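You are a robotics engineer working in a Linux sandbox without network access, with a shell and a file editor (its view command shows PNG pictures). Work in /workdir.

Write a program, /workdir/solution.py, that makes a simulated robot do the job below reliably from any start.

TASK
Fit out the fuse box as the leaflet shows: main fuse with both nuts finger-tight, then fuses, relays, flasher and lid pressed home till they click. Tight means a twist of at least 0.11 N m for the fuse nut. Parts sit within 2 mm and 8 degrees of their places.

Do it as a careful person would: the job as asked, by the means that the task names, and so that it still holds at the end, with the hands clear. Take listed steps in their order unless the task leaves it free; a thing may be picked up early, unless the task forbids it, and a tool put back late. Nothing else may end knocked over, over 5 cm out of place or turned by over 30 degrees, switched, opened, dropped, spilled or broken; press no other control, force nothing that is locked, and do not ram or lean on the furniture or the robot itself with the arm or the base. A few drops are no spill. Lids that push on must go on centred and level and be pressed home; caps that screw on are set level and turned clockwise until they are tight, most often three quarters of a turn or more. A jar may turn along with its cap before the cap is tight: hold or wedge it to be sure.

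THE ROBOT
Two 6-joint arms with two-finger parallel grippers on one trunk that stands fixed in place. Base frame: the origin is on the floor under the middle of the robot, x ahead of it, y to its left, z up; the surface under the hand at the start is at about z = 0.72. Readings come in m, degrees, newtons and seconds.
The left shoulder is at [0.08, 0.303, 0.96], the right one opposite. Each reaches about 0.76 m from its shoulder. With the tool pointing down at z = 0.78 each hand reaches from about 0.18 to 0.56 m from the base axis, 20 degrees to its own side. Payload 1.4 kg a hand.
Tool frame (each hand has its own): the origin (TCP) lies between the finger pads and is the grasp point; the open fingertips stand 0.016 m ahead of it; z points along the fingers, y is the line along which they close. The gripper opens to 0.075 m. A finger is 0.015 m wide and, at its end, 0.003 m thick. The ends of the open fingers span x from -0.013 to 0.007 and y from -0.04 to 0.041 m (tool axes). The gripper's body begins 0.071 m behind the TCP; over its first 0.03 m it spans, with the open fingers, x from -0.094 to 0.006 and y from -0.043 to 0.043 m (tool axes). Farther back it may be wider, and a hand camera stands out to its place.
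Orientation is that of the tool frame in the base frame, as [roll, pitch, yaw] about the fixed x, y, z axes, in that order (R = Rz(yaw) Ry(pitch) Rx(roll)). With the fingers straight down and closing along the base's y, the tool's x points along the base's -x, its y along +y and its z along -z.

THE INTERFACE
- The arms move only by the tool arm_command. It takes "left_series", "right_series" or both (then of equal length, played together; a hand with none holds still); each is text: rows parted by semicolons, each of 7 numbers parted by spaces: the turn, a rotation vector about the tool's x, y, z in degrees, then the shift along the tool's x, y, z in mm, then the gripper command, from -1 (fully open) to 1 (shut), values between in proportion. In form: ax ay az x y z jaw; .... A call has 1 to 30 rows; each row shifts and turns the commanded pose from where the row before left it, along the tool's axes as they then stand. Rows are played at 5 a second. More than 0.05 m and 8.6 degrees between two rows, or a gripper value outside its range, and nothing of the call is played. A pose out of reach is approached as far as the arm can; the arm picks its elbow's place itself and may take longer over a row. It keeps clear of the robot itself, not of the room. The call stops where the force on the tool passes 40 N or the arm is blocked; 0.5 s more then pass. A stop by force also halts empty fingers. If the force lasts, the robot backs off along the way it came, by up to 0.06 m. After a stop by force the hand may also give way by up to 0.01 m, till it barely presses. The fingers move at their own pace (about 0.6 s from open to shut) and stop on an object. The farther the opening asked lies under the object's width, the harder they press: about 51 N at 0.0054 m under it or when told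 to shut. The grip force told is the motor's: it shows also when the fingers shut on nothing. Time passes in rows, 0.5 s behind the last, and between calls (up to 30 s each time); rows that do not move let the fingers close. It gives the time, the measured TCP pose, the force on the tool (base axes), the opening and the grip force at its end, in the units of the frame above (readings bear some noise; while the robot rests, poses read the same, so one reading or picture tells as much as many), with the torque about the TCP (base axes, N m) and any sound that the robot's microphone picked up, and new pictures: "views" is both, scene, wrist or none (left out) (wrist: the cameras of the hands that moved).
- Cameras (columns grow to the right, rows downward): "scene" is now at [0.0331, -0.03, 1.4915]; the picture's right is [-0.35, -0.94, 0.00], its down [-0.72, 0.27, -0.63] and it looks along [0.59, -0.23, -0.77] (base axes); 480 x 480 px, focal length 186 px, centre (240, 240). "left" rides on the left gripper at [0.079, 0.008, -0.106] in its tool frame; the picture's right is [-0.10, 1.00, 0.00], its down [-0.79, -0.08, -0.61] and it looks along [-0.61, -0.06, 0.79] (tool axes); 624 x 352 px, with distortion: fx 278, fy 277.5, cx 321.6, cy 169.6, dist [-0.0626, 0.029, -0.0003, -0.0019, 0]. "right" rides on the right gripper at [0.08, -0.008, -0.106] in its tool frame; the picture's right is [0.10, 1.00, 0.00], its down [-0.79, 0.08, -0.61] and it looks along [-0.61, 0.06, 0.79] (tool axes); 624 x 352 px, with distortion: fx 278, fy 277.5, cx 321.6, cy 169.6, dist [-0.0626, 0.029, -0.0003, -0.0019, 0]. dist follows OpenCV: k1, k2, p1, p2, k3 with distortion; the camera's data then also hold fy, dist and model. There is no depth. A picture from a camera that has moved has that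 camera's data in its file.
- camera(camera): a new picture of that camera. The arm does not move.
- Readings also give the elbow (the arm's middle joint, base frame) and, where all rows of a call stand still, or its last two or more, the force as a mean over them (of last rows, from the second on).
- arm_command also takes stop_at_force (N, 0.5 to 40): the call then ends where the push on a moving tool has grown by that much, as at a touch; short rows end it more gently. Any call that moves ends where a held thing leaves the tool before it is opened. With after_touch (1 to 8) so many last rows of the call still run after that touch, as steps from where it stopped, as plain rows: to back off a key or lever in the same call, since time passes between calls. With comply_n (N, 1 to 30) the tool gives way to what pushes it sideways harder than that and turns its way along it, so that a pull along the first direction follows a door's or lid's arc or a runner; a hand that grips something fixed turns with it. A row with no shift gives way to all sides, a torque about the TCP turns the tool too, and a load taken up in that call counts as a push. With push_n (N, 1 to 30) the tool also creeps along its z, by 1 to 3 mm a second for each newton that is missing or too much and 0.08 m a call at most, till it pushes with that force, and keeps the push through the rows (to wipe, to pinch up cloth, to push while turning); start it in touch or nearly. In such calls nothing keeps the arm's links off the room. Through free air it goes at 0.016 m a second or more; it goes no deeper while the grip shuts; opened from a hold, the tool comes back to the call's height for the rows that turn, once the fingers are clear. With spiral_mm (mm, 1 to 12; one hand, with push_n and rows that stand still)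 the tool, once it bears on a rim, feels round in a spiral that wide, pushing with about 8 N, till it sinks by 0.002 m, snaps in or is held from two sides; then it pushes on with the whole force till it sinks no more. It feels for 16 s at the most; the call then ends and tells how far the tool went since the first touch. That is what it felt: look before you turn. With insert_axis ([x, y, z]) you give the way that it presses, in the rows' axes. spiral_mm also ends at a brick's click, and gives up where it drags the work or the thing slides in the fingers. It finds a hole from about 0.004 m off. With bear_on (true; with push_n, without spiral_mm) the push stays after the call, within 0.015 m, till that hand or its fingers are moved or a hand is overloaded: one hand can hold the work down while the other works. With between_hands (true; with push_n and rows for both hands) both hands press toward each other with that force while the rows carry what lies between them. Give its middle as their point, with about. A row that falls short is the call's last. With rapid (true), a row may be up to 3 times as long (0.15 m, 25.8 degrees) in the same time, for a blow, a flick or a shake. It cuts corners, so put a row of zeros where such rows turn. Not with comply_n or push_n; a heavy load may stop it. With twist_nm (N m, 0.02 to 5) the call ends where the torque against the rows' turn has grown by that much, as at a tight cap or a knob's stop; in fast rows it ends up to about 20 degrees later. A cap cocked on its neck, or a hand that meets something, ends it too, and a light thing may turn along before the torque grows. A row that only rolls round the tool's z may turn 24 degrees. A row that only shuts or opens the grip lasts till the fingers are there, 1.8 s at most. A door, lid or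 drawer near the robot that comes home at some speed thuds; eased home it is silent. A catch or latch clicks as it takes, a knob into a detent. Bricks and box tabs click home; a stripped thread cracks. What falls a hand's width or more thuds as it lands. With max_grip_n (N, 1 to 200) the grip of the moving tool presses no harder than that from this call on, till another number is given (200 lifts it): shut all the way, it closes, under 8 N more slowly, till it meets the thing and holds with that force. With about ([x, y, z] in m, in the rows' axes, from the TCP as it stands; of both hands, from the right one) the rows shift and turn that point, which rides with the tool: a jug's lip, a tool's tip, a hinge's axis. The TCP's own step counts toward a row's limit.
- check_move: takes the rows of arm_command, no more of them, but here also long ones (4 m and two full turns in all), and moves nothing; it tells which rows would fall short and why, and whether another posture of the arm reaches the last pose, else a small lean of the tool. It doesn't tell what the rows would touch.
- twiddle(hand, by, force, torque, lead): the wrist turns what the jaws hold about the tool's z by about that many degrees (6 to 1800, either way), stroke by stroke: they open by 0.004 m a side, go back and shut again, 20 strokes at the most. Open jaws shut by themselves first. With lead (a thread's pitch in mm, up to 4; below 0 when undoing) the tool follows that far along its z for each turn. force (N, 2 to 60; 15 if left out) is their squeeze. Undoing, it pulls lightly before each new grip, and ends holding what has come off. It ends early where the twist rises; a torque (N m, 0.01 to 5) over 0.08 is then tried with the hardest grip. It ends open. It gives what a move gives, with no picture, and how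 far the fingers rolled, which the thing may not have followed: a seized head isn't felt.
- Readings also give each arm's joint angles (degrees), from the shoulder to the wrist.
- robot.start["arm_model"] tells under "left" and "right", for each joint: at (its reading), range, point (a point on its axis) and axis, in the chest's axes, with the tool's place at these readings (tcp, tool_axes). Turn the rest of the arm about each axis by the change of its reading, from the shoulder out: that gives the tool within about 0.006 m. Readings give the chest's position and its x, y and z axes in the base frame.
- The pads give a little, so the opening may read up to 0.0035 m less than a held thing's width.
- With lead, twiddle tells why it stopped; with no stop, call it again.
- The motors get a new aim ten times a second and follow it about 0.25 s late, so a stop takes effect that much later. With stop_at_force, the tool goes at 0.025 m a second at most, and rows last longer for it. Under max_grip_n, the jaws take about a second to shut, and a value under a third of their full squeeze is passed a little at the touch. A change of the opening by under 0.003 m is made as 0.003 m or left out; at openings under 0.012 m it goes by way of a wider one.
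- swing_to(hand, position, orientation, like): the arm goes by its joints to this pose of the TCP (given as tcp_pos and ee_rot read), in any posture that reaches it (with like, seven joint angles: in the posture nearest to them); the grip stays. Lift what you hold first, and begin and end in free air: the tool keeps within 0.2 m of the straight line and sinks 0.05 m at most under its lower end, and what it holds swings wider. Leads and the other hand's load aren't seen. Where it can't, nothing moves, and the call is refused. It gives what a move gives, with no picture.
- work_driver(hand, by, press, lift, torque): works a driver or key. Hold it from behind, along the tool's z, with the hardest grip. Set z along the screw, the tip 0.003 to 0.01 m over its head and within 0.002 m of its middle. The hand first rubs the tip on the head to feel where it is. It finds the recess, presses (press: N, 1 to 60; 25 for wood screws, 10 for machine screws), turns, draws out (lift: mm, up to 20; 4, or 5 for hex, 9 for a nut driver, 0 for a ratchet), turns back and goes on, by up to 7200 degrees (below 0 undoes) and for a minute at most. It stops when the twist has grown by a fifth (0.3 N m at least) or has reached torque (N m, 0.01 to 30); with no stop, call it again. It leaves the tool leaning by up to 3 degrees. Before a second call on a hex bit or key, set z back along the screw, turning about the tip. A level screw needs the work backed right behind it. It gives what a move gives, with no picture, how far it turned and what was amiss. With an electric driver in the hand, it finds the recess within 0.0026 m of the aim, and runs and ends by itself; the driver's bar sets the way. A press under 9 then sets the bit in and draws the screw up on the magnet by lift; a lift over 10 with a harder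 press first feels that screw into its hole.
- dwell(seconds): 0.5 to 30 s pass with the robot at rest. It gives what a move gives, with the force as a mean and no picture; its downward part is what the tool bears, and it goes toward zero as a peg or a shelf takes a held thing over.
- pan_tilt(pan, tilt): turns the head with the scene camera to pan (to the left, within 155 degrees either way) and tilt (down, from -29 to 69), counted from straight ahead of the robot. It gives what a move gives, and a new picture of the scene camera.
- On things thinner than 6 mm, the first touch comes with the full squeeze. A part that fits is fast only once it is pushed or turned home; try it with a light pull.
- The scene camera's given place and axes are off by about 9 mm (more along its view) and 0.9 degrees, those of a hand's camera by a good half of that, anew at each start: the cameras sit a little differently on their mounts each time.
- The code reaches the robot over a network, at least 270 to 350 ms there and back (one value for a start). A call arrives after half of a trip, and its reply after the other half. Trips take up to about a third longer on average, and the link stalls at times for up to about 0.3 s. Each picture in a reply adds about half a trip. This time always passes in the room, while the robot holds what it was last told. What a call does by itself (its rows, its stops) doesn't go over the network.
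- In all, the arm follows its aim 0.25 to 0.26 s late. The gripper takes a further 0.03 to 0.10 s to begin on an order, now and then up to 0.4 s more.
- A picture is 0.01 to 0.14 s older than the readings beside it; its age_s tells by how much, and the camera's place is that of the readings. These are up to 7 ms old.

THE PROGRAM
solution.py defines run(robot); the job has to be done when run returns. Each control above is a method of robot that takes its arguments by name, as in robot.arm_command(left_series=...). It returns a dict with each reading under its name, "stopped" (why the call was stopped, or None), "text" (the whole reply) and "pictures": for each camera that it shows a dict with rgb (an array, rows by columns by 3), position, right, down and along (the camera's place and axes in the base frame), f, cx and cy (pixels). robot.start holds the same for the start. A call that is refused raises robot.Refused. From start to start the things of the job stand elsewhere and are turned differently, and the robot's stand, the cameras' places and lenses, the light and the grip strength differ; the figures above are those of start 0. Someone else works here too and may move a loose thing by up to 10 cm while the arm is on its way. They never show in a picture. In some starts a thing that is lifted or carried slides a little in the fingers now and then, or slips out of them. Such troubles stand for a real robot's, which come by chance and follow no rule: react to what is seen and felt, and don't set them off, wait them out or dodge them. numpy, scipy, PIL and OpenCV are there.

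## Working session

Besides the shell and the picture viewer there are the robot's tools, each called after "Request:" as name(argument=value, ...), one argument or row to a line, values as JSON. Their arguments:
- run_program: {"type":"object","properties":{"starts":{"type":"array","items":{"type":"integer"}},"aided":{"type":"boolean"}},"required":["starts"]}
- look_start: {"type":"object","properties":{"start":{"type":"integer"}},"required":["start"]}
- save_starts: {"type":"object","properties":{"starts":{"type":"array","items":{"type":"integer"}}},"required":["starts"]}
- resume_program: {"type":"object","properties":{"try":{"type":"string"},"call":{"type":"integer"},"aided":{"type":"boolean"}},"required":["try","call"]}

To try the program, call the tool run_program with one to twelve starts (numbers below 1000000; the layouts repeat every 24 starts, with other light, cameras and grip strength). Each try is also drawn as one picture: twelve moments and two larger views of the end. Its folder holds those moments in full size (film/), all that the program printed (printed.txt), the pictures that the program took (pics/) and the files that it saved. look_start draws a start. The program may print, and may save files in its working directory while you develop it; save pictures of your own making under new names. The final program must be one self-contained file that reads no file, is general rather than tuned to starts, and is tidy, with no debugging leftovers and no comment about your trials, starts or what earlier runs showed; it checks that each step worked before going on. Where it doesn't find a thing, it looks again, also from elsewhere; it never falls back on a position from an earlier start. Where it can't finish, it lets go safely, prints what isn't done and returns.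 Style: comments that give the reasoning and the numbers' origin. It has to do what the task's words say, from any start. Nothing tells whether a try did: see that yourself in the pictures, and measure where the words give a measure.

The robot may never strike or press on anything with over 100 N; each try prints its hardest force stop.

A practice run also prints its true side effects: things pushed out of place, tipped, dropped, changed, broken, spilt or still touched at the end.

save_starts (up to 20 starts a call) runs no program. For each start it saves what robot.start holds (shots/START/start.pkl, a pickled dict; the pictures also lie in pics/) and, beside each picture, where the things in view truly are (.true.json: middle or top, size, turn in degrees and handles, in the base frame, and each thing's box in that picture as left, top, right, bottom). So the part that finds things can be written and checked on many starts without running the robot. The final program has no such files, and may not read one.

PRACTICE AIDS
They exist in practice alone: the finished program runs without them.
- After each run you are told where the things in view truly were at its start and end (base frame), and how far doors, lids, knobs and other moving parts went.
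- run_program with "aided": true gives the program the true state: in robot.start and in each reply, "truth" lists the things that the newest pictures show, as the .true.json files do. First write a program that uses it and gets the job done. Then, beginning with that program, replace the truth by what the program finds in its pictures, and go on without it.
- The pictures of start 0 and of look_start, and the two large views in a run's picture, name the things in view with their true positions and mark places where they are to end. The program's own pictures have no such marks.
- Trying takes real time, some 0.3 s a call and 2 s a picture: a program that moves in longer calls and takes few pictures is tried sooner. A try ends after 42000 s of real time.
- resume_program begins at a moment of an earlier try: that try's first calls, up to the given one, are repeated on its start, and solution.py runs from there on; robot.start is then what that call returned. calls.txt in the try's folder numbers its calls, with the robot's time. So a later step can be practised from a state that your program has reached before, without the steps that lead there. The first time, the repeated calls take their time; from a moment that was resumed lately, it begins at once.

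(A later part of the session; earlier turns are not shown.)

```bash
cd /workdir; ls; wc -l src/*.py dev/*.py tools/*
```

```text
dev
pics
runs
shots
solution.py
src
start0
tools
    55 src/dbg.py
   185 src/s1_geom.py
    74 src/s1h_shape.py
   345 src/s2_arm.py
   143 src/s3_box.py
   146 src/s3k_kinds.py
    48 src/s4_cal.py
   155 src/s4v_vision.py
   203 src/s5_room.py
   142 src/s6_find.py
   159 src/s7_plan.py
   123 src/s8_work.py
    24 dev/cam.py
    89 dev/e1.py
    48 dev/e10.py
    27 dev/e2.py
    16 dev/e3.py
    25 dev/e4.py
    11 dev/e5.py
    19 dev/e6.py
    25 dev/e7.py
    15 dev/e8.py
    31 dev/e9.py
    38 dev/kin.py
  1778 dev/sol.py
    64 dev/x0.py
    40 dev/x1.py
    39 tools/ba0.py
    26 tools/ba1.py
    30 tools/ba2.py
    23 tools/boxes.py
     5 tools/build
    35 tools/cal0.py
    19 tools/cal1.py
    10 tools/cal2.py
    46 tools/col0.py
     7 tools/cp
    19 tools/dims.py
    35 tools/fing0.py
    18 tools/fing1.py
    21 tools/km0.py
    79 tools/km1.py
    30 tools/km2.py
    36 tools/km3.py
    26 tools/km4.py
     2 tools/last
    26 tools/layouts.py
    14 tools/mont.py
    22 tools/mos.py
    16 tools/plot.py
    14 tools/recal.py
     7 tools/shots
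    28 tools/smos.py
    10 tools/t_box.py
    23 tools/tcol.py
    25 tools/tfind.py
    13 tools/truth.py
    32 tools/vis0.py
    18 tools/vm.py
  4782 total
```

```bash
cd /workdir; cat src/s1_geom.py src/s1h_shape.py
```

```text
import functools
import itertools

import cv2
import numpy as np
from scipy.optimize import least_squares
from scipy.spatial import ConvexHull, cKDTree
from scipy.spatial.transform import Rotation

cv2.setNumThreads(1)
MM = 0.001
DEG = np.pi / 180
UP = np.array([0.0, 0.0, 1.0])
U6 = np.repeat([MM, DEG], 3)        # units of three shifts and three turns


class Trouble(Exception):
    """A step did not work out; the caller looks again and tries anew."""


# ---------------------------------------------------------------- geometry
# A pose is a 4 x 4 matrix.  Lengths are in metres, angles in radians.

def unit(v):
    return np.asarray(v, float) / np.linalg.norm(v)


def rot(v):
    """Rotation matrix of a rotation vector."""
    return cv2.Rodrigues(np.asarray(v, float))[0]


def rotvec(R):
    return Rotation.from_matrix(R).as_rotvec()


def pose(p=(0, 0, 0), R=None):
    T = np.eye(4)
    T[:3, 3] = p
    if R is not None:
        T[:3, :3] = R
    return T


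def shift(x=0.0, y=0.0, z=0.0):
    return pose((x, y, z))


def turn(x=0.0, y=0.0, z=0.0):
    return pose(R=rot((x, y, z)))


def inv(T):
    return pose(-T[:3, :3].T @ T[:3, 3], T[:3, :3].T)


def apply(T, points):
    return np.asarray(points, float) @ T[:3, :3].T + T[:3, 3]


def nudge(T, d):
    """T shifted by d[:3] and turned by d[3:], both along its own axes."""
    return T @ pose(d[:3], rot(d[3:]))


def between(A, B):
    """The six numbers that nudge A into B."""
    D = inv(A) @ B
    return np.r_[D[:3, 3], rotvec(D[:3, :3])]


def blend(A, B, s):
    return nudge(A, s * between(A, B))


def wrap(angle, period=2 * np.pi):
    return (angle + period / 2) % period - period / 2


def heading(v):
    return np.arctan2(v[1], v[0])


def poses(p, R):
    """A stack of poses."""
    T = np.zeros(np.broadcast_shapes(np.shape(p)[:-1], R.shape[:-2]) + (4, 4))
    T[..., :3, :3], T[..., :3, 3], T[..., 3, 3] = R, p, 1.0
    return T


def attitudes(yaw, lean=0.0, roll=0.0, side=0.0):
    """Tool orientations: fingers down, facing `yaw`, leaning forward by `lean` and to the left by
    `side`.  Without roll the camera is behind the fingers."""
    yaw, lean, roll, side = np.broadcast_arrays(yaw, lean, roll, side)
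    R = Rotation.from_euler("ZYX", np.stack([yaw, -lean, side], -1))
    return (R * Rotation.from_euler("YZ", np.stack([np.full(roll.shape, np.pi), roll], -1))).as_matrix()


def combinations(*values):
    """Every combination of the values, as one flat array for each argument."""
    return [a.ravel() for a in np.meshgrid(*values, indexing="ij")]


def cuboid(low, high):
    return np.array(list(itertools.product(*zip(low, high))), float)


def fill(corners, spacing):
    """Points on the faces of a body whose eight corners are ordered as those of `cuboid`."""
    corners = np.reshape(corners, (2, 2, 2, 3))
    shares = [np.linspace(0, 1, int(np.linalg.norm(np.diff(corners, axis=k), axis=-1).max() / spacing) + 2) for k in range(3)]
    a, b, c = combinations(*shares)
    skin = (a % 1) * (b % 1) * (c % 1) == 0
    return np.einsum("in,jn,kn,ijkd->nd", *[np.array([1 - s[skin], s[skin]]) for s in (a, b, c)], corners)


def grid(xs, ys, z=0.0):
    X, Y = np.meshgrid(xs, ys, indexing="ij")
    return np.stack([X, Y, np.full_like(X, z)], -1)


# ---------------------------------------------------------------- pictures

class View:
    """One picture and the pose of its camera (x right, y down, z along the view)."""

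    def __init__(self, picture):
        self.rgb = np.ascontiguousarray(picture["rgb"])
        axes = np.array([picture["right"], picture["down"], picture["along"]], float).T
        self.T = pose(picture["position"], Rotation.from_matrix(axes).as_matrix())
        self.K = np.array([[picture["f"], 0, picture["cx"]],
                           [0, picture.get("fy", picture["f"]), picture["cy"]], [0, 0, 1.0]])
        self.dist = np.array(picture.get("dist", np.zeros(5)), float)
        self.free = self.outside([])        # 0 where a gripper hides the scene

    @property
    def centre(self):
        return self.T[:3, 3]

    def pixels(self, P):
        """Pixels of points that are given in the camera's axes."""
        z = np.maximum(P[..., 2], 1e-4)
        x, y = P[..., 0] / z, P[..., 1] / z
        k1, k2, p1, p2, k3 = self.dist.tolist()
        (fx, _, cx), (_, fy, cy), _ = self.K.tolist()
        r = np.minimum(x * x + y * y, 4.0)
        g = 1 + r * (k1 + r * (k2 + r * k3))
        u = x * g + 2 * p1 * x * y + p2 * (r + 2 * x * x)
        v = y * g + p1 * (r + 2 * y * y) + 2 * p2 * x * y
        return np.stack([fx * u + cx, fy * v + cy], -1)

    def project(self, P):
        return self.pixels((np.asarray(P, float) - self.centre) @ self.T[:3, :3])

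    def rays(self, uv):
        uv = np.asarray(uv, float)
        n = cv2.undistortPointsIter(uv.reshape(-1, 1, 2), self.K, self.dist, None, None, (3, 20, 1e-9))
        n = n.reshape(uv.shape)
        return np.concatenate([n, np.ones_like(n[..., :1])], -1) @ self.T[:3, :3].T

    def on_level(self, uv, z):
        d = self.rays(uv)
        return self.centre + d * ((z - self.centre[2]) / d[..., 2])[..., None]

    def sample(self, uv, image=None, zero=0):
        """Interpolated values, less `zero`, at a two-dimensional array of pixels; 0 outside the picture."""
        uv = np.clip(uv, -1e4, 1e4).astype(np.float32)
        values = cv2.remap(self.rgb if image is None else image, uv[..., 0], uv[..., 1], cv2.INTER_LINEAR, borderValue=zero)
        return values.astype(np.float32) - zero

    def colour(self, uv, name):
        """How surely the pixels have a colour, from -1 to 1, once `classify` has worked that out."""
        return self.sample(uv, self.colours[name], 128) / 127

    def outside(self, bodies, margin=0):
        """A mask of the pixels that show none of the convex bodies, each given by its points."""
        mask = np.ones(self.rgb.shape[:2], np.uint8)
        for points in bodies:
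            P = (points - self.centre) @ self.T[:3, :3]
            P = P[P[:, 2] > 0.25 * np.linalg.norm(P, axis=1)]        # the rest is far out of the picture
            if len(P):
                hull = cv2.convexHull(self.pixels(P).round().astype(np.int32))
                cv2.fillConvexPoly(mask, hull, 0)
                cv2.polylines(mask, [hull], True, 0, max(1, 2 * margin))
        return mask


# ---------------------------------------------------------------- shapes

class Solid:
    """A convex body of one colour, given by its corners in mm."""

    def __init__(self, corners, colour):
        self.corners, self.colour = np.array(corners, float) * MM, colour
        hull = ConvexHull(self.corners)
        self.planes, self.triangles = hull.equations, self.corners[hull.simplices]
        self.edges = [(*self.corners[np.delete(hull.simplices[i], k)], self.planes[i, :3], self.planes[j, :3])
                      for i, neighbours in enumerate(hull.neighbors) for k, j in enumerate(neighbours)
                      if i < j and self.planes[i, :3] @ self.planes[j, :3] < 0.9999]

    def contains(self, points):
        return (points @ self.planes[:, :3].T + self.planes[:, 3]).max(-1) < 0

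    def hides(self, points, eye):
        """Whether the body lies between the points and the eye."""
        height = points @ self.planes[:, :3].T + self.planes[:, 3] + 0.1 * MM
        slope = (eye - points) @ self.planes[:, :3].T + 1e-12
        s = -height / slope
        return np.where(slope < 0, s, 0).max(-1).clip(0) < np.where(slope > 0, s, 1).min(-1).clip(None, 1)


def brick(low, high, colour):
    return Solid(cuboid(low, high), colour)


def prism(radius, low, high, colour, sides=20, at=(0, 0)):
    angles = np.arange(sides) * 2 * np.pi / sides
    return Solid([(at[0] + radius * np.cos(a), at[1] + radius * np.sin(a), z) for a in angles for z in (low, high)], colour)


class Shape:
    """Convex bodies that make up a thing, with evenly spread points on its skin and its edges."""

    def __init__(self, *solids):
        self.solids = solids
        self.corners = np.vstack([solid.corners for solid in solids])
        self.low, self.high = self.corners.min(0), self.corners.max(0)

    def outside(self, points, own):
        return ~np.any([np.zeros(len(points), bool)] + [solid.contains(points) for solid in self.solids if solid is not own], 0)

    def skin(self):
        """For each colour: points, normals times the area that each stands for."""
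        groups = {}
        for solid in self.solids:
            a, b, c = solid.triangles.transpose(1, 0, 2)
            areas = np.linalg.norm(np.cross(b - a, c - a), axis=1) / 2
            count = int(np.clip(areas.sum() / (2.2 * MM) ** 2, 16, 300))
            share = (np.arange(count) + 0.5) / count * areas.sum()
            face = np.searchsorted(np.cumsum(areas), share)
            s = np.sqrt((np.cumsum(areas)[face] - share) / areas[face])[:, None]
            t = (np.arange(count) * 0.618034 % 1)[:, None]        # the golden ratio spreads them evenly
            points, normals = (a[face] + s * ((b - a)[face] + t * (c - b)[face])), solid.planes[face, :3]
            keep = self.outside(points + 0.1 * MM * normals, solid)
            groups.setdefault(solid.colour, []).append(np.hstack([points, normals * areas.sum() / count])[keep])
        return {colour: np.hsplit(np.vstack(rows).astype(np.float32), 2) for colour, rows in groups.items()}

    def edges(self):
        """Points 1.5 mm apart: place, direction, and the normals of the two faces that meet there."""
        rows = []
        for solid in self.solids:
            for a, b, n, m in solid.edges:
                count = max(1, int(np.linalg.norm(b - a) / (1.5 * MM)) - 1)
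                points = np.linspace(a, b, count + 2)[1:-1]
                keep = self.outside(points + 0.1 * MM * n, solid) & self.outside(points + 0.1 * MM * m, solid)
                rows += [(p, unit(b - a), n, m) for p in points[keep]]
        return np.array(rows).transpose(1, 0, 2)
```

```bash
cd /workdir; cat src/s2_arm.py
```

```text
# ---------------------------------------------------------------- the arms

JOINTS = [0, 1, 3, 4, 5, 6]        # the third of the seven readings is a dummy
FULL_OPENING = 0.075
TIP = 16 * MM                      # the fingertips, ahead of the TCP
# Joint stiffness (N m / rad), from force readings against the joints' lag when pressing on the bench.
STIFFNESS = np.array([80.0, 80.0, 80.0, 10.0, 10.0, 10.0])
# Lag at which a joint breaks loose from its friction: first guesses, refined as the arm moves.
FRICTION = np.array([0.6, 1.7, 1.1, 1.3, 1.1, 0.9]) * DEG
STRETCHED = 22 * DEG               # the controller straightens the elbow to about 18 degrees
BENT = 42 * DEG                    # with a straighter elbow the hand strays sideways, unseen by the readings


def finger_solids(opening):
    """The two fingers as four convex bodies in the tool frame.

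    A finger, measured with the other hand's camera, is a wedge: 13 x 3 mm at the tip, its edge
    away from the camera sloping back at 47 degrees, 7 mm thick 30 mm up and 22 mm at its root.
    """
    tip = [(6, 0, 16), (-7, 0, 16), (6, 3, 16), (-7, 3, 16)]
    waist = [(4.5, 0, -14), (-40, 0, -14), (4.5, 7, -14), (-40, 7, -14)]
    root = [(2, 0, -66), (-94, 0, -55), (2, 22, -66), (-94, 22, -55)]
    return [(np.array(a + b) * MM + [0, opening / 2, 0]) * [1, side, 1]
            for side in (1, -1) for a, b in ((tip, waist), (waist, root))]


GRIPPER_BODY = cuboid((-0.094, -0.05, -0.10), (0.006, 0.05, -0.062))


@functools.lru_cache(maxsize=64)
def gripper_points(opening):
    """Points of the gripper and the wrist, and the distance that each must keep from things."""
    fingers = finger_solids(opening)
    groups = [(fill(fingers[k], 3 * MM), 0.0) for k in (0, 2)] + [(fill(fingers[k], 10 * MM), 4.0) for k in (1, 3)]
    groups += [(fill(GRIPPER_BODY, 14 * MM), 6.0),
               (np.linspace((-0.01, 0, -0.115), (0.07, 0, -0.115), 7), 14.0),    # the camera's stalk
               ([(0.086, 0, -0.114)], 24.0),                                     # the camera
               ([(-0.044, 0, z) for z in (-0.125, -0.15, -0.17, -0.2, -0.24)], 48.0)]
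    return (np.vstack([points for points, _ in groups]).astype(np.float32),
            np.concatenate([np.full(len(points), radius * MM, np.float32) for points, radius in groups]))


class Hand:
    """One arm with its gripper and camera.

    Joint values `q` are always motor readings.  `tool(q)` is where the tool truly is: it adds the
    joint errors found by `calibrate`.  The command is tracked as joint values too, since friction
    and stiffness belong to the joints.
    """

    def __init__(self, robot, side):
        self.robot, self.side = robot, side
        start, model = robot.start, robot.start["arm_model"][side]
        chest = np.array(start["chest position"], float)
        self.q_start = np.array(model["at"])[JOINTS] * DEG
        self.limits = np.array(model["range"])[JOINTS] * DEG
        self.points = np.array(model["point"])[JOINTS] + chest
        self.axes = np.array([unit(model["axis"][j]) for j in JOINTS])
        axes = Rotation.from_matrix(np.array(model["tool_axes"]).T).as_matrix()
        self.tool_start = pose(model["tcp"] + chest, axes)
        self.shoulder, hinge, elbow, pitch, yaw, _ = self.points
        wrist = yaw + self.axes[4] * ((pitch - yaw) @ self.axes[4])     # where the last two axes meet
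        self.wrist = apply(inv(self.tool_start), wrist)
        self.hinge = np.linalg.norm((hinge - self.shoulder)[:2]) + 1j * (hinge - self.shoulder)[2]
        self.links = np.linalg.norm([elbow - hinge, pitch - elbow, wrist - pitch], axis=1)
        self.signs = np.sign(self.angles(self.forward(self.q_start + 0.01)) - self.angles(self.tool_start))
        self.zeros = self.q_start - self.signs * self.angles(self.tool_start)
        self.edge = {1: FRICTION.copy(), -1: FRICTION.copy()}
        self.jaw = -1.0
        self.load, self.grip = None, None       # the part that is held, and its pose in the tool frame
        self.heard = ""
        self.adrift = False
        self.read(start)
        self.command = self.q.copy()
        self.eye_drawn = inv(self.forward(self.q)) @ View(start["pictures"][side]).T
        self.set_errors(np.zeros(17))
        self.sightings = []

    # -- kinematics

    def chain(self, q):
        """Tool pose by the arm's model, and its Jacobian (joints by rows; shift, then turn)."""
        R, t, points, axes = np.eye(3), np.zeros(3), [], []
        for point, axis, angle in zip(self.points, self.axes, q - self.q_start):
            points.append(R @ point + t)
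            axes.append(R @ axis)
            Q = rot(axis * angle)
            t, R = t + R @ (point - Q @ point), R @ Q
        T = pose(t, R) @ self.tool_start
        axes = np.array(axes)
        return T, np.hstack([np.cross(axes, T[:3, 3] - np.array(points)), axes])

    def forward(self, q):
        return self.chain(q)[0]

    def droop(self, q):
        """How far the joints give under the arm's weight, unseen by the motors: 0.46 degrees at the
        shoulder and 0.67 at the wrist for a level link, and the wrist's yaw has 0.19 of play to each
        side.  Fitted to pictures of the box from a few hundred postures."""
        _, lift, bend, wrist, yaw, _ = np.moveaxis((q - self.zeros) * self.signs, -1, 0)
        level = np.cos(lift - bend + wrist)
        shoulder = np.cos(lift) + 0.6 * np.cos(lift - bend) + 0.25 * level
        none = np.zeros_like(level)
        return np.stack([none, -0.46 * shoulder, none, -0.67 * level * np.cos(yaw), -0.19 * np.tanh(10 * np.sin(yaw)), none], -1) * DEG * self.signs

    def tool(self, q=None):
        q = self.q if q is None else q
        return self.mount @ self.forward(q + self.offsets + self.droop(q))

    def set_errors(self, errors):
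        """Errors of the six joints, of the camera's place (6) and of the arm's foot (3 shifts, 2 tilts).

        The same fit shows that the foot leans back by 0.86 degrees, and that the large errors of the
        wrist come with others that keep the tool near its place: 3.9 mm of the foot for a degree of
        pitch, and 0.28 degrees of the first joint for one of yaw.
        """
        self.errors = errors
        self.offsets = errors[:6] + [0.28 * errors[4], 0, 0, 0, 0, 0]
        self.eye = nudge(self.eye_drawn, errors[6:12])
        foot = errors[12:15] + np.array([3.9 * errors[3] / DEG, 0, -1.3]) * MM
        self.mount = pose(self.shoulder + foot, rot([errors[15], errors[16] - 0.86 * DEG, 0])) @ pose(-self.shoulder)

    def angles(self, T):
        """The arm's six angles for tool poses T, each up to a sign and a constant; NaN if too far.

        Shoulder, elbow and wrist pitch work in one upright plane, in which a point is written as a
        complex number: reach + i height.
        """
        wrist = T[..., :3, :3] @ self.wrist + T[..., :3, 3] - self.shoulder
        swing = np.arctan2(wrist[..., 1], wrist[..., 0])
        flat = (T[..., 0, :3] + 1j * T[..., 1, :3]) * np.exp(-1j * swing)[..., None]
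        x, y, z = np.moveaxis(flat.real + 1j * T[..., 2, :3], -1, 0)
        z = z / np.abs(z)
        upper, fore, short = self.links
        span = np.hypot(wrist[..., 0], wrist[..., 1]) + 1j * wrist[..., 2] - short * z - self.hinge
        cosine = (np.abs(span) ** 2 - upper ** 2 - fore ** 2) / (2 * upper * fore)
        bend = np.arccos(np.where(np.abs(cosine) < 1, cosine, np.nan))
        lift = np.angle(span) + np.arctan2(fore * np.sin(bend), upper + fore * np.cos(bend))
        return np.stack([swing, lift, bend, wrap(np.angle(z) - lift + bend), np.arcsin(flat.imag[..., 2].clip(-1, 1)),
                         np.arctan2((y / z).imag, -(x / z).imag)], -1)

    def postures(self, T, elbow=BENT, margin=4 * DEG):
        """Readings at which the tool is truly at the poses T; NaN where the arm cannot take them."""
        q = self.angles(inv(self.mount) @ T) * self.signs + self.zeros - self.offsets
        q = q - self.droop(q - self.droop(q))
        fine = ((q > self.limits[:, 0] + margin) & (q < self.limits[:, 1] - margin)).all(-1) & (q[..., 2] > elbow)
        return np.where(fine[..., None], q, np.nan)

    def solve(self, T, elbow=STRETCHED, margin=2 * DEG):
        q = self.postures(T, elbow, margin)
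        if np.isnan(q[0]):
            raise Trouble("out of the %s arm's reach" % self.side)
        return q

    # -- readings

    def read(self, reply):
        """Takes the state from a reply.  The joints come in tenths of a degree, and the tool's
        position in tenths of a millimetre; together they give the joints more finely."""
        name = self.side + "_"
        q = np.array(reply[name + "joint angles"], float)[JOINTS] * DEG
        R = Rotation.from_euler("xyz", reply[name + "ee_rot"], degrees=True).as_matrix()
        self.reading = pose(reply[name + "tcp_pos"], R)
        T, J = self.chain(q)
        weights = np.array([6e3] * 3 + [2e3] * 9)
        error = np.r_[self.reading[:3, 3] - T[:3, 3], rotvec(R @ T[:3, :3].T), np.zeros(6)]
        self.q = q + np.linalg.lstsq(np.vstack([J.T, np.eye(6)]) * weights[:, None], error * weights, rcond=None)[0]
        self.opening = reply[name + "opening"]
        self.grip_force = reply[name + "gripper_force"]
        self.force = np.array(reply.get(name + "mean force", reply[name + "contact_force"]), float)
        self.moment = np.array(reply[name + "moment"], float)
        self.reply = reply

    def view(self, picture=None):
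        """A picture of this hand's camera (a new one if none is given) with its true pose."""
        view = View(picture or self.robot.camera(camera=self.side)["pictures"][self.side])
        view.q, view.opening, view.tool, view.hand = self.q.copy(), self.opening, self.tool(), self
        view.T = view.tool @ self.eye
        margin = 2 if len(self.sightings) > 8 else 16        # pixels; the camera's mount is some 5 mm off at first
        view.free = view.outside([apply(view.tool, body) for body in finger_solids(self.opening) + [fill(GRIPPER_BODY, 0.02)]], margin)
        keep_view(view)  #DBG
        return view

    # -- moving

    def rows(self, commands):
        """Rows for arm_command that pass through the given joint commands."""
        rows, last = [], self.command
        for q in commands:
            step = between(self.forward(last), self.forward(q))
            parts = int(max(np.linalg.norm(step[:3]) / 0.045, np.linalg.norm(step[3:]) / (7.8 * DEG))) + 1
            for k in range(parts):
                d = between(*(self.forward(last + (q - last) * (k + i) / parts) for i in (0, 1)))
                rows.append(" ".join("%.4f" % v for v in (*d[3:] / DEG, *d[:3] / MM, self.jaw)))
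            last = q
        return rows

    def send(self, rows, **options):
        reply = self.robot.arm_command(**{self.side + "_series": ";".join(rows)}, **options)
        self.take(reply)
        return reply

    def take(self, reply):
        self.read(reply)
        self.heard += " ".join(line for line in reply["text"].splitlines() if line.startswith("heard"))
        trace(self, reply)  #DBG

    def play(self, commands, **options):
        """Commands the joints as given.  Returns whether all of it was played."""
        if self.adrift:
            self.rebase()
        rows = self.rows(commands)
        for first in range(0, len(rows), 30):
            reply = self.send(rows[first:first + 30], **options)
            if reply["stopped"] or "out of reach" in reply["text"]:
                self.rebase()
                return False
        self.command = np.array(commands[-1])
        return True

    def rebase(self):
        """After a stop or a built-in routine the command is unknown: sets it to where the arm is."""
        angles = Rotation.from_matrix(self.reading[:3, :3]).as_euler("xyz", degrees=True)
        self.command = self.q.copy()
        try:
            self.take(self.robot.swing_to(hand=self.side, position=self.reading[:3, 3].tolist(),
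                                          orientation=angles.tolist(), like=self.reply[self.side + "_joint angles"]))
            self.adrift = False
        except self.robot.Refused:      # too near the robot's body: tried again before the next move
            log("rebase refused")  #DBG
            self.adrift = True

    def lead(self, direction):
        return np.where(direction > 0, self.edge[1], -self.edge[-1]) * np.abs(direction)

    def learn(self, missed, way, gain):
        """A joint that fell short has more friction than was thought, one that overshot has less."""
        for j in np.flatnonzero(way):
            edge = self.edge[int(way[j])]
            edge[j] = np.clip(edge[j] + gain[j] * np.clip(missed[j] * way[j], -0.6 * DEG, 0.6 * DEG), 0.1 * DEG, FRICTION[j] + 1.5 * DEG)

    def must_play(self, commands, **options):
        if not self.play(commands, **options):
            raise Trouble("the %s arm was stopped: %s" % (self.side, self.reply["stopped"]))

    def follow(self, path, learn=True, push=0.0, **options):
        """Moves the joints along `path`.  A joint only turns while its command leads it by its
        friction lag, so that lead is added on the way and taken off at the end."""
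        at, way, commands = self.q.copy(), np.zeros(6), []
        for q in path:
            moving = np.abs(q - at) > 0.04 * DEG
            way = np.where(moving, np.sign(q - at), way)
            if not commands:
                commands.append(at + 0.8 * self.lead(way))
            at = np.where(moving, q, at)
            commands.append(at + self.lead(way) - push * self.lever((0, 0, TIP))[:, 2] / STIFFNESS)
        self.must_play(commands + commands[-1:] * 2 + [at], **options)
        if learn:
            self.learn(at - self.q, way, np.full(6, 0.6))

    def kick(self, step, **options):
        """A small step of the joints.  A lead that lasts for only one row moves a joint by 0.3 of what
        it has beyond the friction, which gives finer steps than stick and slip otherwise allow."""
        start, way = self.q.copy(), np.sign(step)
        short = np.abs(step) < 0.35 * DEG
        held = start + np.where(short, 0, step + self.lead(way))
        peak = held + np.where(short, step / 0.3 + self.lead(way) + 0.2 * DEG * way, 0)
        self.must_play([held] * (0 if short.all() else 2) + [peak, start + step], **options)
        self.learn(start + step - self.q, way, np.where(short, 1.0, 0.5))

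    def line(self, T, step=15 * MM, start=None):
        """Joint path that takes the tool straight to T."""
        A = self.tool(start)
        d = between(A, T)
        count = int(max(np.linalg.norm(d[:3]) / step, np.linalg.norm(d[3:]) / (5 * DEG))) + 1
        return [self.solve(nudge(A, d * k / count), STRETCHED - 4 * DEG, DEG) for k in range(1, count + 1)]

    def arc(self, goal, start=None):
        """Joint path that turns all joints evenly, in steps of about a row."""
        q = self.q if start is None else start
        count = int(np.abs((goal - q) / [4, 4, 4, 5, 6, 7]).max() / DEG) + 1
        return [q + (goal - q) * k / count for k in range(1, count + 1)]

    def go(self, T, step=15 * MM, **options):
        self.follow(self.line(T, step), **options)

    def lever(self, point):
        """How `point` of the tool moves with each joint (by rows)."""
        T, J = self.chain(self.q + self.offsets)
        return J[:, :3] + np.cross(J[:, 3:], T[:3, :3] @ point)

    def settle(self, T, point=(0, 0, TIP), within=0.5 * MM, angle=0.7 * DEG, scale=(1, 1, 1), tries=10):
        """Brings `point` of the tool onto its place in the pose T; returns the distance left.

        T may be a function that tells the pose from a new picture.  The wrist is left alone once it
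        is within `angle`, and the large joints make up for it.  `scale` weighs the error along the
        base's axes.
        """
        options = {"views": "wrist"} if callable(T) else {}
        if callable(T):
            self.play([self.command], **options)
        for attempt in range(tries + 1):
            goal = T(self.view(self.reply["pictures"][self.side])) if callable(T) else T
            error = apply(goal, point) - apply(self.tool(), point)
            left, step = np.linalg.norm(error * scale), self.solve(goal) - self.q
            step[3:] *= np.abs(step[3:]) > angle * np.array([1, 0.7, 0.7]) * (1 + 0.15 * attempt)
            if (left < within * (1 + 0.1 * attempt) and not step[3:].any()) or attempt == tries:
                log('settled', attempt, error / MM)  #DBG
                return left
            J = self.lever(point)
            step[:3] = np.linalg.solve(J[:3] @ J[:3].T + 1e-4 * np.eye(3), J[:3] @ (error - step[3:] @ J[3:]))
            step[:3] *= np.linalg.norm(J[:3] * scale, axis=1) * np.abs(step[:3]) > 0.45 * within
            self.kick(step, **options)

    def dip(self, force, rows=4):
        """Lowers the tool by the shoulder alone until it bears with about `force`: a way that is known
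        exactly, since the other joints stay stuck."""
        down = -self.lever((0, 0, TIP))[1, 2] * np.eye(6)[1]
        start = self.q + 0.9 * self.lead(np.sign(down))
        extra = force * down / STIFFNESS + 0.1 * self.lead(np.sign(down))
        self.play([start + extra * k / rows for k in range(rows + 1)] + [start + extra] * 2 + [self.q.copy()], views="wrist")

    def press(self, T, point, force, rise=5, hold=3):
        """Moves `point` of the tool straight to its place in T and pushes on with `force`, then eases off.

        Each joint is commanded beyond its place by just the torque that this force asks of it.  A
        plain command beyond the contact would push askew and let the soft wrist fold.
        """
        goal = self.solve(T, STRETCHED - 4 * DEG, DEG)
        torque = self.lever(point) @ force
        way = np.where(np.abs(goal - self.q) > 0.12 * DEG, np.sign(goal - self.q), 0)
        start = self.q + 0.9 * self.lead(way)
        peak = goal + 0.9 * self.lead(way) + torque / STIFFNESS
        self.play([start + (peak - start) * k / rise for k in range(rise + 1)] + [peak] * hold)
        return self.force

    def ease(self):
        self.play([(self.command + self.q) / 2, self.q.copy()])

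    def set_opening(self, opening):
        """Opens or closes the fingers to a width, with the arm at rest."""
        self.jaw = float(np.clip(1 - 2 * opening / FULL_OPENING, -1, 1))
        self.play([self.command] * 3)
```

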